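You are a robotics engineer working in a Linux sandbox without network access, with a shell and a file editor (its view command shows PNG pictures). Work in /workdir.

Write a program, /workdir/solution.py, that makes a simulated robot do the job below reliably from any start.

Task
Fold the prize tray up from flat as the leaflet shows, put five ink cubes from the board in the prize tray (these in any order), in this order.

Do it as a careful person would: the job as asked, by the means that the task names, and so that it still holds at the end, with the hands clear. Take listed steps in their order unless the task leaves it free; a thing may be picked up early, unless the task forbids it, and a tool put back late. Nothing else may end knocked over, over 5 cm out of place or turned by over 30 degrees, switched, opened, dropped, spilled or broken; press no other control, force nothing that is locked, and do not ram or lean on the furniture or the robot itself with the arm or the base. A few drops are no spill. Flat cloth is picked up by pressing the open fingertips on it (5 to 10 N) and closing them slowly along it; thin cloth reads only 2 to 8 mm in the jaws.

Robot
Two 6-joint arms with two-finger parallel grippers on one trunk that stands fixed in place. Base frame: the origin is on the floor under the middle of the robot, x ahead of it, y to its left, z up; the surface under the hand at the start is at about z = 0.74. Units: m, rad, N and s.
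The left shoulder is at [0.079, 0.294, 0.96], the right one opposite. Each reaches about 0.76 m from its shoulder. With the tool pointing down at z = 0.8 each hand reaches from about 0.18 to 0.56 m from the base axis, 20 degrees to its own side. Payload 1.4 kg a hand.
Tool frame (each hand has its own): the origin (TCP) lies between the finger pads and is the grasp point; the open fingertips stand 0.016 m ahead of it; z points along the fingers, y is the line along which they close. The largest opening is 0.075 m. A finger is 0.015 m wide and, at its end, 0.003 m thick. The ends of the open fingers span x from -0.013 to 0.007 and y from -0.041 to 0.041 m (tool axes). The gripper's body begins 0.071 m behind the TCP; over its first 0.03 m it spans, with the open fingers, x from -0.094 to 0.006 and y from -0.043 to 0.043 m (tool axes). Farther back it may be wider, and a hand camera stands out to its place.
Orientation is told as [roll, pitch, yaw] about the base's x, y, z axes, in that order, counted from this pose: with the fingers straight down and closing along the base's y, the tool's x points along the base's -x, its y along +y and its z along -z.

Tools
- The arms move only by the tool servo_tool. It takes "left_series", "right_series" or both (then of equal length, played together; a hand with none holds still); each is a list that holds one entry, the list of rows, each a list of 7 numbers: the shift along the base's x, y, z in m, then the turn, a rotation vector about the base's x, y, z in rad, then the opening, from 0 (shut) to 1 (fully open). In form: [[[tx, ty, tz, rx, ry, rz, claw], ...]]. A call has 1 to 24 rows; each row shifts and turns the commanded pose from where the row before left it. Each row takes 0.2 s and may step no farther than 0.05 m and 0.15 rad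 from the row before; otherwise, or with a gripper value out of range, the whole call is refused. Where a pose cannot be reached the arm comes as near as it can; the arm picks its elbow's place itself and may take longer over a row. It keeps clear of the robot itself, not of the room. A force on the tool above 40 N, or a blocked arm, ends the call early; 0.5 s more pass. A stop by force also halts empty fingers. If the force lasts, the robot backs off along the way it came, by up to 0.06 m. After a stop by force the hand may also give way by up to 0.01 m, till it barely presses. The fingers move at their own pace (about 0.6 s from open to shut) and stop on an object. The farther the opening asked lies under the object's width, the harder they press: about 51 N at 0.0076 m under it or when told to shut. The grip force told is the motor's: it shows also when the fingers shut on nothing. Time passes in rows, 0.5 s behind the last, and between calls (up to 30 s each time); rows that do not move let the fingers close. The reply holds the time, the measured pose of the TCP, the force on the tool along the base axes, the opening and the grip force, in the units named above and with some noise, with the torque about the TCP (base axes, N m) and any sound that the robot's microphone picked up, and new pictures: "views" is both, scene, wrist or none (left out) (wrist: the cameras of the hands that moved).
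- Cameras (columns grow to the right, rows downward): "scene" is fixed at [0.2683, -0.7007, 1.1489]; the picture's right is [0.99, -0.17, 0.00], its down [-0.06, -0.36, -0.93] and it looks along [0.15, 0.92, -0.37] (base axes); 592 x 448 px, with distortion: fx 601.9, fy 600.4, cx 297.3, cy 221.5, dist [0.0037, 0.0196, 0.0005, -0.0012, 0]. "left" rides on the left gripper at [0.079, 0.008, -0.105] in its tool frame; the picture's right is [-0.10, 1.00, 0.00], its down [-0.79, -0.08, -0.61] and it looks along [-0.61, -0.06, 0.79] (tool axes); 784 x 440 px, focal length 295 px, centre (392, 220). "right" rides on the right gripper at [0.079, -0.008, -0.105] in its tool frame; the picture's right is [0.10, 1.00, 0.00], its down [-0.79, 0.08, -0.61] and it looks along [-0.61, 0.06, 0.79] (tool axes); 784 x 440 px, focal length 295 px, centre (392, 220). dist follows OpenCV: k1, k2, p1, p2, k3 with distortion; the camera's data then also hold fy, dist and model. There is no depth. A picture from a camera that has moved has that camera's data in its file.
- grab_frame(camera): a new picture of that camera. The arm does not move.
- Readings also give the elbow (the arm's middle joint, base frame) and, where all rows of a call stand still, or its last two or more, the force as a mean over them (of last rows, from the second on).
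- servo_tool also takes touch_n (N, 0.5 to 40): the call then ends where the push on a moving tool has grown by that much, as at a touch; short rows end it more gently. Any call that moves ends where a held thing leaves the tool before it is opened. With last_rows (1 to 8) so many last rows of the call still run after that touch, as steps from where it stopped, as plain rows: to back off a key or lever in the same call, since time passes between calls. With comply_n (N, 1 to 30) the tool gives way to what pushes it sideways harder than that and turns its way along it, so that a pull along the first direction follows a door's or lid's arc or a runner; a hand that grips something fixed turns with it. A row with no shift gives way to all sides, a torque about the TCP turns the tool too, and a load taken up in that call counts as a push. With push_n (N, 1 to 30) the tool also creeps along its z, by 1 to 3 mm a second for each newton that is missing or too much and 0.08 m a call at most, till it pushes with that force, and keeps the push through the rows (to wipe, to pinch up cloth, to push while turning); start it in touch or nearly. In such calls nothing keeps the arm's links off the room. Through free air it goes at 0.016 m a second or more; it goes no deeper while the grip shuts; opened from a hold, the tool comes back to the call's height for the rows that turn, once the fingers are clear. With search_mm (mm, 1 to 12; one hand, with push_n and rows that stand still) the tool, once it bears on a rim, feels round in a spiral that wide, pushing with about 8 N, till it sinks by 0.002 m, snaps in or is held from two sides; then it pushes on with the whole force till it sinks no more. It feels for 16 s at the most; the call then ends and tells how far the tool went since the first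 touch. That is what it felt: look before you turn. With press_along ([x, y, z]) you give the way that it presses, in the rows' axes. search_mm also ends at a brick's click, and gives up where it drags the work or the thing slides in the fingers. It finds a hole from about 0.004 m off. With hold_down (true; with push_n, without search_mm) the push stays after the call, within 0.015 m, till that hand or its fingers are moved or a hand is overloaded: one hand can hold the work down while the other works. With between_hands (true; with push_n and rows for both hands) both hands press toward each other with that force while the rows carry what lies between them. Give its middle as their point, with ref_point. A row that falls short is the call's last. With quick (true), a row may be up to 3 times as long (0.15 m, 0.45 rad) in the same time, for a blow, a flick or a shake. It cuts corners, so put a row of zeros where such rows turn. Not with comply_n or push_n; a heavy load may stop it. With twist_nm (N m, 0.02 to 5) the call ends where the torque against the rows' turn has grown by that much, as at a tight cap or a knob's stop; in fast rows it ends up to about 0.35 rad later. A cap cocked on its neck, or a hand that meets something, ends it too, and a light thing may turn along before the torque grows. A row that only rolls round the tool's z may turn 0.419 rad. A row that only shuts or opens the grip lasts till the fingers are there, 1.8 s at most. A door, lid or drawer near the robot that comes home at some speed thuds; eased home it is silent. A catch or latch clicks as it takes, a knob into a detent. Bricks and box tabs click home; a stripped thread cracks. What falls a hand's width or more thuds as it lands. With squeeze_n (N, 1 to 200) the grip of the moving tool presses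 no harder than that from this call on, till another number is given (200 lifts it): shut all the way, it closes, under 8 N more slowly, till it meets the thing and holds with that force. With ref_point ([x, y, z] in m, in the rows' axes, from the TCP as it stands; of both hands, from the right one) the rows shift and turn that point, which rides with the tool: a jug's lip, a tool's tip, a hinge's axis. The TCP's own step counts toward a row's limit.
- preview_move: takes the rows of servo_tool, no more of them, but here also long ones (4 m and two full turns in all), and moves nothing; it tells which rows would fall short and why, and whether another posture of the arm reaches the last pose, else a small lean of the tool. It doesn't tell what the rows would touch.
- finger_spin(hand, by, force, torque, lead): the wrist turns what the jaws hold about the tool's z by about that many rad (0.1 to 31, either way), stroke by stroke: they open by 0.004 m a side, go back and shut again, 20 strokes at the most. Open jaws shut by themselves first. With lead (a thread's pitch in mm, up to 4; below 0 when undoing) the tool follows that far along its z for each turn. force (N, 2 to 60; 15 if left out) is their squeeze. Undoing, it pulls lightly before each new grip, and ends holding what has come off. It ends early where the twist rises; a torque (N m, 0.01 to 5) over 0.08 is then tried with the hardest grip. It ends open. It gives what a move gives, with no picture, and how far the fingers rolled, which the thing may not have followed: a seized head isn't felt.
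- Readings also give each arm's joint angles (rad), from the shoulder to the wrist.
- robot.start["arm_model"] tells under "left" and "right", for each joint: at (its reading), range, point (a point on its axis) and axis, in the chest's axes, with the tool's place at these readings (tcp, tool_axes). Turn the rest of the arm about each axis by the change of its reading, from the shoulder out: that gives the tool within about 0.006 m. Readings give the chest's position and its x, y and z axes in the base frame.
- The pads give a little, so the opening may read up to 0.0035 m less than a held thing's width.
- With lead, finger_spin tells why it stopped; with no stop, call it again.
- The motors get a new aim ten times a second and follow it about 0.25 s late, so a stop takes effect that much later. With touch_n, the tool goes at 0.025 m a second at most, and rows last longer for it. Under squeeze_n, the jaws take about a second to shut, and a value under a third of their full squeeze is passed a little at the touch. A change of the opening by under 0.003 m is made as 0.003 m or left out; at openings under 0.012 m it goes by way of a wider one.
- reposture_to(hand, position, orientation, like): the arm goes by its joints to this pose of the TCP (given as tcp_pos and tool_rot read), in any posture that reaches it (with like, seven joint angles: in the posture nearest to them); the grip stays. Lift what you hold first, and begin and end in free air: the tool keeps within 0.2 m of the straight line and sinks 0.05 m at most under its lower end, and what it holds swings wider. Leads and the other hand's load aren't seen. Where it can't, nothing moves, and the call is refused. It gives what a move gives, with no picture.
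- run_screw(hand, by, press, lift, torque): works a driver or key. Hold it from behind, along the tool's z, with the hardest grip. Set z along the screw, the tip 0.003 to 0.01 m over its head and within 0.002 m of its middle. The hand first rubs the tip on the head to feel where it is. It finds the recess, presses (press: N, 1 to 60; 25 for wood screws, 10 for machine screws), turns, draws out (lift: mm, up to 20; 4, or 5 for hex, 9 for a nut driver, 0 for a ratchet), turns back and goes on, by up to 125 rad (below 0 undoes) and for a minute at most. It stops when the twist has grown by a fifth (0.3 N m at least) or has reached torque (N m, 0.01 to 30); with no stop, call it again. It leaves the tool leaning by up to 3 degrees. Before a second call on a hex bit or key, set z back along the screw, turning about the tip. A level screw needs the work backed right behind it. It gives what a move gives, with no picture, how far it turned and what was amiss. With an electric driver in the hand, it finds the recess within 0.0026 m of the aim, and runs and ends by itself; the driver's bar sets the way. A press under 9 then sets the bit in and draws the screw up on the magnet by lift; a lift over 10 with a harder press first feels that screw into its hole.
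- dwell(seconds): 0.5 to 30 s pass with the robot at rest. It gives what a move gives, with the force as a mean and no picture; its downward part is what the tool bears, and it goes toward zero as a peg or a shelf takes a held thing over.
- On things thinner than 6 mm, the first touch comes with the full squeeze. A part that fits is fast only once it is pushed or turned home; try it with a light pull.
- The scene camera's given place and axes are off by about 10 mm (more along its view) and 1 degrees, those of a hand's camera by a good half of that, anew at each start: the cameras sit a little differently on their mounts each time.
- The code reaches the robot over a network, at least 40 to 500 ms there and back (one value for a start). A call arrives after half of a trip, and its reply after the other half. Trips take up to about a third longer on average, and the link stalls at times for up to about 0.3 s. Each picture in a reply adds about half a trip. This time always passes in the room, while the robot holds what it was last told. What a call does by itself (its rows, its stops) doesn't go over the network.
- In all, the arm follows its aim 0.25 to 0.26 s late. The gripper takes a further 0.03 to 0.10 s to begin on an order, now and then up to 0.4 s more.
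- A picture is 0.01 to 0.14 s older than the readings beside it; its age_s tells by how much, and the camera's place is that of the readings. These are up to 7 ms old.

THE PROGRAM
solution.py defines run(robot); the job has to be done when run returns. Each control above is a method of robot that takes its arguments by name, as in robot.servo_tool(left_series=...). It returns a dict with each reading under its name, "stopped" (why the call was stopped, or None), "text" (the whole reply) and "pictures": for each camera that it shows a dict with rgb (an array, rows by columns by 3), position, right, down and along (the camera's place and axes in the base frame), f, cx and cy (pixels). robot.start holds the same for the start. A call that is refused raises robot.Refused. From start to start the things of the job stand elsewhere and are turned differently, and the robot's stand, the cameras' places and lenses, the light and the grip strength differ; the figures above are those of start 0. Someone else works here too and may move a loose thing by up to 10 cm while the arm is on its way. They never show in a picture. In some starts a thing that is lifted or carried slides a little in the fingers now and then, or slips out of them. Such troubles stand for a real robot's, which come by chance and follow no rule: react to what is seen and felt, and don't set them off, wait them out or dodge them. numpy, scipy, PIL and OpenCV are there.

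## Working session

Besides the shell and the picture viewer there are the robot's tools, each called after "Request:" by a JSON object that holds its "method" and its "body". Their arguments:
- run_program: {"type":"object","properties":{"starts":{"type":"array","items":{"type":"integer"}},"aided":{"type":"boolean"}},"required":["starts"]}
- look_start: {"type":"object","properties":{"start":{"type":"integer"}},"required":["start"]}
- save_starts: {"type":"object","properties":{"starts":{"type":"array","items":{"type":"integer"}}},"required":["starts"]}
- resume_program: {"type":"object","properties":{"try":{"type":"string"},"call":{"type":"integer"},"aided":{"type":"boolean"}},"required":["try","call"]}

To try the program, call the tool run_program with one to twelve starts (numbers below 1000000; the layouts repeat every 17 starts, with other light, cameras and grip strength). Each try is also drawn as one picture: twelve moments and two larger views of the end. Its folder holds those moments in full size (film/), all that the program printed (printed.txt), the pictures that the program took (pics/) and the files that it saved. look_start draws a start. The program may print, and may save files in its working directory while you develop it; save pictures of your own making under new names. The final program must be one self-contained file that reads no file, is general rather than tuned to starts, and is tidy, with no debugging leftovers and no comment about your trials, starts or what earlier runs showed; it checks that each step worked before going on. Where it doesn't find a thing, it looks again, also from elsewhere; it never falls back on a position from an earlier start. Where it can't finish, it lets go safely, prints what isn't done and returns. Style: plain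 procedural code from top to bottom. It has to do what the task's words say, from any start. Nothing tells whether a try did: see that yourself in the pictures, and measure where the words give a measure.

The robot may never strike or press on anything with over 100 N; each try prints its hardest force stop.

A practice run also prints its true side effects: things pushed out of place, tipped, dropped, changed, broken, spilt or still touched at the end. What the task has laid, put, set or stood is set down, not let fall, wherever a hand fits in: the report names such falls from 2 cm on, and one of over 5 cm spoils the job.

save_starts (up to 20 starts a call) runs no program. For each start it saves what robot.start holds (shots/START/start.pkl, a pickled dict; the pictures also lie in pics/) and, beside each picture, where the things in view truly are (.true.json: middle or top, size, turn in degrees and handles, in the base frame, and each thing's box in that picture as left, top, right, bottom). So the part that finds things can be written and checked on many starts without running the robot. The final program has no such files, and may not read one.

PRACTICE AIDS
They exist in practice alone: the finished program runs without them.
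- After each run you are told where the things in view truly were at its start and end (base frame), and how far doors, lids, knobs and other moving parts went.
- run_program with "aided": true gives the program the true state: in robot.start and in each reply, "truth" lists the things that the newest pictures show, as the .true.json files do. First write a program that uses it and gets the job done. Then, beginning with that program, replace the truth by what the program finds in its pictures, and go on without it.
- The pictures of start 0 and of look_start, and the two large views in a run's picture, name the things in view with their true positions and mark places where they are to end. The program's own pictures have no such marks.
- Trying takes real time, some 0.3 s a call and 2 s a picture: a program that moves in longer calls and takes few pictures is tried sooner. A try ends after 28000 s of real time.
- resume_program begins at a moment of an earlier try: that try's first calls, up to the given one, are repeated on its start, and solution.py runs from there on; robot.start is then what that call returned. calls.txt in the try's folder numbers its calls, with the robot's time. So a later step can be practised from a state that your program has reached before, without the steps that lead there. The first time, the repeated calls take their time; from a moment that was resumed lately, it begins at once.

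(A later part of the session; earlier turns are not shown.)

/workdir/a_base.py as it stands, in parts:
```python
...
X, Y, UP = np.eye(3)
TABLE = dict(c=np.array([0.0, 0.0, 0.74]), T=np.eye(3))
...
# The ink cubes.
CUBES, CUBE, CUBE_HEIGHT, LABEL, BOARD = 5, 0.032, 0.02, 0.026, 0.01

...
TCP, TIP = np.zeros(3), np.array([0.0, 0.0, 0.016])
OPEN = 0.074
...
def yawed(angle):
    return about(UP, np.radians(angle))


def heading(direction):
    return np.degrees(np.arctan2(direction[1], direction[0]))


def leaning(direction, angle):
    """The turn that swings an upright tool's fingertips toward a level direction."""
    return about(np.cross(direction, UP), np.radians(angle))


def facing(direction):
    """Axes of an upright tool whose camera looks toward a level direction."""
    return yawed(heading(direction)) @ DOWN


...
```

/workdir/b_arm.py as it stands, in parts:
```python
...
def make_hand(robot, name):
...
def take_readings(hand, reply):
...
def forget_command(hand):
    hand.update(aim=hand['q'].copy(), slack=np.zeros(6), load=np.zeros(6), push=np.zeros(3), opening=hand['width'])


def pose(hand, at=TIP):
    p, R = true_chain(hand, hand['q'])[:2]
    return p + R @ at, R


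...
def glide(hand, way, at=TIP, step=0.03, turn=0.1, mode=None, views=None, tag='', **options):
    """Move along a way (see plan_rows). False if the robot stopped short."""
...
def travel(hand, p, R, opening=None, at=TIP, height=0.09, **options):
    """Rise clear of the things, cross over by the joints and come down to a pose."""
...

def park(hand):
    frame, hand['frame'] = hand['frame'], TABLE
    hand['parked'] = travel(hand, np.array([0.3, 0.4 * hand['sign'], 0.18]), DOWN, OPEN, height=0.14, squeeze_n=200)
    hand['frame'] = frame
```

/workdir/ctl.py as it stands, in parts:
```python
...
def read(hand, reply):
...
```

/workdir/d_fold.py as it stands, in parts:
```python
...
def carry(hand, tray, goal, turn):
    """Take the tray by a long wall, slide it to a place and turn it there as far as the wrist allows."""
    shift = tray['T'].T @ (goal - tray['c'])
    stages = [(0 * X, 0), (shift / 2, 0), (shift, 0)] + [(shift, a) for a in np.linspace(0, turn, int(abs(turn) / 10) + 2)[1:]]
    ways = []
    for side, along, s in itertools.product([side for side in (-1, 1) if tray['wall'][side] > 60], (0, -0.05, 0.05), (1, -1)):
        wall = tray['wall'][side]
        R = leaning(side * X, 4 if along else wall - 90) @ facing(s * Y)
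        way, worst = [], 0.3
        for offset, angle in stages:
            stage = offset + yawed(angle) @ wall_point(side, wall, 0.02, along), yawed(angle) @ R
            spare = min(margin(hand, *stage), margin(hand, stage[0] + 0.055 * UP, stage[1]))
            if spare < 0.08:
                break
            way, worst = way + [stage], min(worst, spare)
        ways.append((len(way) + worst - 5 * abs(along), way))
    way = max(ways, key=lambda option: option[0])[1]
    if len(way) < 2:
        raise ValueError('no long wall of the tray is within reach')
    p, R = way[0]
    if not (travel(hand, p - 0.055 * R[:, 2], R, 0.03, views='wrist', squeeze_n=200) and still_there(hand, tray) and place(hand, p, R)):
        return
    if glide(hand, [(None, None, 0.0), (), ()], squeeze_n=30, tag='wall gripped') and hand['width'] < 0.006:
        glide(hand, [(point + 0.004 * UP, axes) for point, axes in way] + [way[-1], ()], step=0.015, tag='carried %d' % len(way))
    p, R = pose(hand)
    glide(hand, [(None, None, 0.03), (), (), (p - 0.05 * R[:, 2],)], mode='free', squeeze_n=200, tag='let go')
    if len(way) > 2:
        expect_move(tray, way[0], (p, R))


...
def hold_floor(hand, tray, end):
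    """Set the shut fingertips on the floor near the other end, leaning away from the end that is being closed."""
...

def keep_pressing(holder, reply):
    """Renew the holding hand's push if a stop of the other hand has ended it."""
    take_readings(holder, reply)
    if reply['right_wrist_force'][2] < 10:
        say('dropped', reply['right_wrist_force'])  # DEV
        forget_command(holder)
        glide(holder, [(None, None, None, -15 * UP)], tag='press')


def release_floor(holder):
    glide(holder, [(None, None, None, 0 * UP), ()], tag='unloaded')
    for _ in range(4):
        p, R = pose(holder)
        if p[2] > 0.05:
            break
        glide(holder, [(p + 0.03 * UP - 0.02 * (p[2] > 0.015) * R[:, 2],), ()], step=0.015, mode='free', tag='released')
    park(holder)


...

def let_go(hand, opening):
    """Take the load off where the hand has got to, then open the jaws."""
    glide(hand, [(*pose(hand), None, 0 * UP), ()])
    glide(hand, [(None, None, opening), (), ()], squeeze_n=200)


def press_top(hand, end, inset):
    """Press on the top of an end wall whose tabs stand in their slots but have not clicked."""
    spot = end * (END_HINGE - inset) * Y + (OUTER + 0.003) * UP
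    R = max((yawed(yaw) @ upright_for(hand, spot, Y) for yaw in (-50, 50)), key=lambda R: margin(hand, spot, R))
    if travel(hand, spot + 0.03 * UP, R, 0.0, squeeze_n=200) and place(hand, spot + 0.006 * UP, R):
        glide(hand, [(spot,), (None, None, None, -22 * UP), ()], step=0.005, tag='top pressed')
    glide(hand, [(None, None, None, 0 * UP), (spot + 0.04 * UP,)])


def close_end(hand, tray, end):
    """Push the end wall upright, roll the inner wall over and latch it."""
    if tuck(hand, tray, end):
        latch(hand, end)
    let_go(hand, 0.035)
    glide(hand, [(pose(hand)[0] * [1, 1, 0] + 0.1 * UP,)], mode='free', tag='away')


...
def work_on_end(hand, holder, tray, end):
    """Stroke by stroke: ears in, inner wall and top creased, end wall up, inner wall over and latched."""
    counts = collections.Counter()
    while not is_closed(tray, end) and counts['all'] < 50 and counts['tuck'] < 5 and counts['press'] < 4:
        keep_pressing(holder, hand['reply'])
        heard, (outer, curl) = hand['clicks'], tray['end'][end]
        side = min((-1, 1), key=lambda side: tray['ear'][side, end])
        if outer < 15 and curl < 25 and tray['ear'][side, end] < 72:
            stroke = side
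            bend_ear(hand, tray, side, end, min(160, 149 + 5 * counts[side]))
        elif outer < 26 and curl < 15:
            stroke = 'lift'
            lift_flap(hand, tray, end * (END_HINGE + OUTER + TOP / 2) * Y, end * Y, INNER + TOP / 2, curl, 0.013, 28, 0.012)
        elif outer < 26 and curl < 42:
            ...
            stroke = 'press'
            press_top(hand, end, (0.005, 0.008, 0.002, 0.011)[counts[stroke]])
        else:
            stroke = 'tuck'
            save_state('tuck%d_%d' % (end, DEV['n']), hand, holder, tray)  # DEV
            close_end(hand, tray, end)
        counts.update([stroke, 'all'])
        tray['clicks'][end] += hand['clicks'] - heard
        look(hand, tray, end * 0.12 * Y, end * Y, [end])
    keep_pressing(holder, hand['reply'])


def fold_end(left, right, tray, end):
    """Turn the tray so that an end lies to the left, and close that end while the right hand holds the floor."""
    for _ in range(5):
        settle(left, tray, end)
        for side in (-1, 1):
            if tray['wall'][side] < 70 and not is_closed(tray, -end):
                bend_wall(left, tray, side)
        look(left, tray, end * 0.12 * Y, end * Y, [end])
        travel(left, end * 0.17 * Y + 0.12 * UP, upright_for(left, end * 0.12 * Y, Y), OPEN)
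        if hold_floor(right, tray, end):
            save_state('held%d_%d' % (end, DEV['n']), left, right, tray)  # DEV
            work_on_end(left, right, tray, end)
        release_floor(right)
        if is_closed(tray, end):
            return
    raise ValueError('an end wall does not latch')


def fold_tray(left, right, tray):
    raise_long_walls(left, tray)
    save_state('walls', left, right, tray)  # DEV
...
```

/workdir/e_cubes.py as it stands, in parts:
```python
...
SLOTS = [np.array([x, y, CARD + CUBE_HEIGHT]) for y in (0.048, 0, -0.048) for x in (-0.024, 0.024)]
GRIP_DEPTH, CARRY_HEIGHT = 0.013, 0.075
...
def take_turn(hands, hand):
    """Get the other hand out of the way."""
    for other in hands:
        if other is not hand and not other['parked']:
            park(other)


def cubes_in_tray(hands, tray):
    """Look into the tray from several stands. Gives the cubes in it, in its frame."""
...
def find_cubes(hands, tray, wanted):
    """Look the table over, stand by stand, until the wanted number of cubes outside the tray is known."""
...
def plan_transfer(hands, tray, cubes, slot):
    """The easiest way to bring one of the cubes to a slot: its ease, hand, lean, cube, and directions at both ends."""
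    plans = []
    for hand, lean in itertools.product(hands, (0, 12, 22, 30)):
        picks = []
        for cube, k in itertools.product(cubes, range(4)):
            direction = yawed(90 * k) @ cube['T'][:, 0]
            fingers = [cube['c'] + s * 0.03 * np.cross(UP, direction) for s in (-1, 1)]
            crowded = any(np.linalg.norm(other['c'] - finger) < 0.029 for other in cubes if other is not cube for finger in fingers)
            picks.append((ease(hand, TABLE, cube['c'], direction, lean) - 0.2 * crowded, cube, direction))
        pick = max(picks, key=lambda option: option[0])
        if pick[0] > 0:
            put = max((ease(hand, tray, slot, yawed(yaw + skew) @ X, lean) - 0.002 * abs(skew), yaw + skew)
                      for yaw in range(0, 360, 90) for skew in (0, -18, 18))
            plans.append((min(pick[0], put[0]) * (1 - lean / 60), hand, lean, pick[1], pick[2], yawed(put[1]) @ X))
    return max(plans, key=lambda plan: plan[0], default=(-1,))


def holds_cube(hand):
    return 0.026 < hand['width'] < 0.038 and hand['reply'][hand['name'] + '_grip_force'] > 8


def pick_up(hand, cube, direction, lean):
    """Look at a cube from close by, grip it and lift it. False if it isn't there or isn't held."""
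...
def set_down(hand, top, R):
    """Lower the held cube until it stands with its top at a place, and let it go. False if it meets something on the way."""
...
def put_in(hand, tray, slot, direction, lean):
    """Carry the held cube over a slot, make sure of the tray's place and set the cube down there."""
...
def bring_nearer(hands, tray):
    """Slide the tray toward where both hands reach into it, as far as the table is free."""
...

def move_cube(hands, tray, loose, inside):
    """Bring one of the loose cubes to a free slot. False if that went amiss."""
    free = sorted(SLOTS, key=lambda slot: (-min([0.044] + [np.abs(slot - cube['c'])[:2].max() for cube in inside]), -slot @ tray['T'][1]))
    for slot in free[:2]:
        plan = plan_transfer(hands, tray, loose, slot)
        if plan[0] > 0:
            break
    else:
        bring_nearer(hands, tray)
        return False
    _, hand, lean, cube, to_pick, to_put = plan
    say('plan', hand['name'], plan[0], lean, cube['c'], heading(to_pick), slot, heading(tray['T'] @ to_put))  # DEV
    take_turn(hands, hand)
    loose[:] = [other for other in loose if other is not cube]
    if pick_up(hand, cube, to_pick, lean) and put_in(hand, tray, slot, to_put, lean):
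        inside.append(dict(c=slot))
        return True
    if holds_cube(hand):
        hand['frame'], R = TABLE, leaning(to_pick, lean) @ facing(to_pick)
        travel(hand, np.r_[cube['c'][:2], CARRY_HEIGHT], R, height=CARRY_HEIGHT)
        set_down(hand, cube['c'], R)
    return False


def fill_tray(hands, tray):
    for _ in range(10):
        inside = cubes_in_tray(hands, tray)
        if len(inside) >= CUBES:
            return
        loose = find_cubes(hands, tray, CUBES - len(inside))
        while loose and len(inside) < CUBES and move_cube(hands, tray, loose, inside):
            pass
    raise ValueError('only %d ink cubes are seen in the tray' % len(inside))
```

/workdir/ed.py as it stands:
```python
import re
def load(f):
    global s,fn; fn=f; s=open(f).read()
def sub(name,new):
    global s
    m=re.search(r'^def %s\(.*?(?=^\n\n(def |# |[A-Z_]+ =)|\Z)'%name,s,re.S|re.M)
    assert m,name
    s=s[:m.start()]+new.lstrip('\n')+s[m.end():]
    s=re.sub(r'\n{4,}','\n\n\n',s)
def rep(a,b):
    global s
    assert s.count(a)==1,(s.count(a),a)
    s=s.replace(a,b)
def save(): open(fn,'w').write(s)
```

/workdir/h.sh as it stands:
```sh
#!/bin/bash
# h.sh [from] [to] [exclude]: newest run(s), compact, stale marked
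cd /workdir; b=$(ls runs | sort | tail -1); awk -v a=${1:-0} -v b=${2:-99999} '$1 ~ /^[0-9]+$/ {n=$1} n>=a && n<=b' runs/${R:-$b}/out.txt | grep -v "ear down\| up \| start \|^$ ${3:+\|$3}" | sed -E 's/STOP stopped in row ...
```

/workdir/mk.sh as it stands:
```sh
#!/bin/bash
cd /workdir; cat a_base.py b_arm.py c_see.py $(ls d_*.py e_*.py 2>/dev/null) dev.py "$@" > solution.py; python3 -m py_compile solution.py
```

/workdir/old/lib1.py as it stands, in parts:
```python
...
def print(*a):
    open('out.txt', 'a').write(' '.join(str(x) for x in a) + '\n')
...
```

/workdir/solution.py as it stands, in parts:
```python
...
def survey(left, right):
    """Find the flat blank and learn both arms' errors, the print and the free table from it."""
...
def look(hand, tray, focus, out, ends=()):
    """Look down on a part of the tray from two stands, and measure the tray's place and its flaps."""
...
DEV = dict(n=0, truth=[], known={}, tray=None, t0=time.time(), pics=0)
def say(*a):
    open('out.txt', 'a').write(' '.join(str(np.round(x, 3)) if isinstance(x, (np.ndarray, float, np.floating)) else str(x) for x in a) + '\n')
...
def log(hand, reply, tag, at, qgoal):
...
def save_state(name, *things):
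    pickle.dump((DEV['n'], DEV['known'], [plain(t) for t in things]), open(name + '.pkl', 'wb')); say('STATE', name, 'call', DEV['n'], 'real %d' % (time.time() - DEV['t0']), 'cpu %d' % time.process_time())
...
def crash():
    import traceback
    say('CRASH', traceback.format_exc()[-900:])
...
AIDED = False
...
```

```bash
cd /workdir; sed -i 's/= 5, 0.032, 0.02, 0.026, 0.01/= 5, 0.032, 0.02, 0.0253, 0.01/' a_base.py; python3 - <<'EOF'
exec(open('ed.py').read())
load('e_cubes.py')
rep("plans.append((min(pick[0], put[0]) * (1 - lean / 60), hand, lean, pick[1], pick[2], yawed(put[1]) @ X))",
    "plans.append(dict(ease=min(pick[0], put[0]) * (1 - lean / 60), hand=hand, lean=lean, cube=pick[1], to_pick=pick[2],\n                              slot=slot, to_put=yawed(put[1]) @ X))")
rep("""    return max(plans, key=lambda plan: plan[0], default=(-1,))
""","""    return max((plan for plan in plans if plan['ease'] > 0), key=lambda plan: plan['ease'], default=None)


def plan_transfers(hands, tray, loose, inside):
    \"\"\"Share the loose cubes out among the free slots, from the left, as far as the hands reach.\"\"\"
    plans = []
    for slot in sorted(SLOTS, key=lambda slot: -slot @ tray['T'][1]):
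        if len(inside) + len(plans) < CUBES and all(np.abs(slot - cube['c'])[:2].max() > 0.038 for cube in inside):
            plan = plan_transfer(hands, tray, [cube for cube in loose if all(cube is not plan['cube'] for plan in plans)], slot)
            plans += [plan] if plan else []
    return plans
""")
rep('"""The easiest way to bring one of the cubes to a slot: its ease, hand, lean, cube, and directions at both ends."""','"""The easiest way to bring one of the cubes to a slot, or None."""')
rep("pick = max(picks, key=lambda option: option[0])","pick = max(picks, key=lambda option: option[0], default=(-1,))")
sub('move_cube','''
def move_cube(hands, tray, plan):
    """Bring a cube to its slot. False if that went amiss; a cube that is still held then goes back to where it was."""
    hand, cube, lean = plan['hand'], plan['cube'], plan['lean']
    say('plan', hand['name'], plan['ease'], lean, cube['c'], heading(plan['to_pick']), plan['slot'], heading(tray['T'] @ plan['to_put']))  # DEV
    take_turn(hands, hand)
    if pick_up(hand, cube, plan['to_pick'], lean) and put_in(hand, tray, plan['slot'], plan['to_put'], lean):
        return True
    if holds_cube(hand):
        hand['frame'], R = TABLE, leaning(plan['to_pick'], lean) @ facing(plan['to_pick'])
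        travel(hand, np.r_[cube['c'][:2], CARRY_HEIGHT], R, height=CARRY_HEIGHT)
        set_down(hand, cube['c'], R)
    return False
''')
sub('fill_tray','''
def fill_tray(hands, tray):
    for attempt in range(10):
        inside = cubes_in_tray(hands, tray)
        if len(inside) >= CUBES:
            return
        loose = find_cubes(hands, tray, CUBES - len(inside))
        plans = plan_transfers(hands, tray, loose, inside)
        if len(plans) < min(len(loose), CUBES - len(inside)) and attempt % 2 == 0:
            bring_nearer(hands, tray)
            continue
        for plan in plans:
            if not move_cube(hands, tray, plan):
                break
    raise ValueError('only %d ink cubes are seen in the tray' % len(inside))
''')
save()
load('d_fold.py')
rep('''    way = max(ways, key=lambda option: option[0])[1]
''','''    way = max(ways, key=lambda option: option[0], default=(0, []))[1]
''')
rep('''        if hold_floor(right, tray, end):
            save_state('held%d_%d' % (end, DEV['n']), left, right, tray)  # DEV
            work_on_end(left, right, tray, end)
        release_floor(right)
''','''        try:
            if hold_floor(right, tray, end):
                save_state('held%d_%d' % (end, DEV['n']), left, right, tray)  # DEV
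                work_on_end(left, right, tray, end)
        except ValueError as trouble:
            print('Beginning this end again, as %s.' % trouble)
            crash()  # DEV
            withdraw(left)
        keep_pressing(right, left['reply']) if right['push'][2] < -1 else None
        release_floor(right)
''')
rep("""        look(hand, tray, end * 0.12 * Y, end * Y, [end])
    keep_pressing(holder, hand['reply'])
""","""        look(hand, tray, end * 0.12 * Y, end * Y, [end])
""")
rep("""        keep_pressing(right, left['reply']) if right['push'][2] < -1 else None
        release_floor(right)
""","""        release_floor(right)
""")
sub('keep_pressing','''
def still_presses(holder):
    """Whether the holding hand's push lasts; a stop of the other hand ends it."""
    take_readings(holder, holder['robot'].dwell(seconds=0.5))
    log(holder, holder['reply'], '', TIP, None)  # DEV
    if holder['reply']['right_wrist_force'][2] < 10:
        say('dropped', holder['reply']['right_wrist_force'])  # DEV
        forget_command(holder)
    return holder['push'][2] < -1
''')
rep("        keep_pressing(holder, hand['reply'])\n","""        if not still_presses(holder):
            glide(holder, [(None, None, None, -15 * UP)], tag='press')
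""")
rep("""    glide(holder, [(None, None, None, 0 * UP), ()], tag='unloaded')
""","""    if still_presses(holder):
        glide(holder, [(None, None, None, 0 * UP), ()], tag='unloaded')
""")
rep('''def let_go(hand, opening):
    """Take the load off where the hand has got to, then open the jaws."""
    glide(hand, [(*pose(hand), None, 0 * UP), ()])
    glide(hand, [(None, None, opening), (), ()], squeeze_n=200)
''','')
rep('''    let_go(hand, 0.035)
    glide(hand, [(pose(hand)[0] * [1, 1, 0] + 0.1 * UP,)], mode='free', tag='away')
''','''    withdraw(hand)
''')
s=re.sub(r'\n{4,}','\n\n\n',s)
save()
load('b_arm.py')
rep('''def park(hand):''','''def let_go(hand, opening):
    """Take the load off where the hand has got to, then open the jaws."""
    glide(hand, [(*pose(hand), None, 0 * UP), ()])
    glide(hand, [(None, None, opening), (), ()], squeeze_n=200)


def withdraw(hand):
    """Let go of whatever is touched and rise clear of it."""
    let_go(hand, min(OPEN, hand['width'] + 0.025))
    p = pose(hand)[0]
    glide(hand, [(np.r_[p[:2], max(p[2], 0.1)],)], mode='free', tag='away')


def park(hand):''')
save()
EOF
cat > x7.py <<'EOF'
def run(robot):
    try:
        hands = L, R = make_hand(robot, 'left'), make_hand(robot, 'right')
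        tray = survey(L, R)
        save_state('cal', L, R, tray)
        fold_tray(L, R, tray)
        DEV['cubes'] = True
        fill_tray(hands, tray)
        for hand in hands: park(hand)
        say('DONE', DEV['n'])
    except Exception: crash()
EOF
./mk.sh x7.py; python3 -m pyflakes solution.py 2>/dev/null | head
```

```text
(no output)
```

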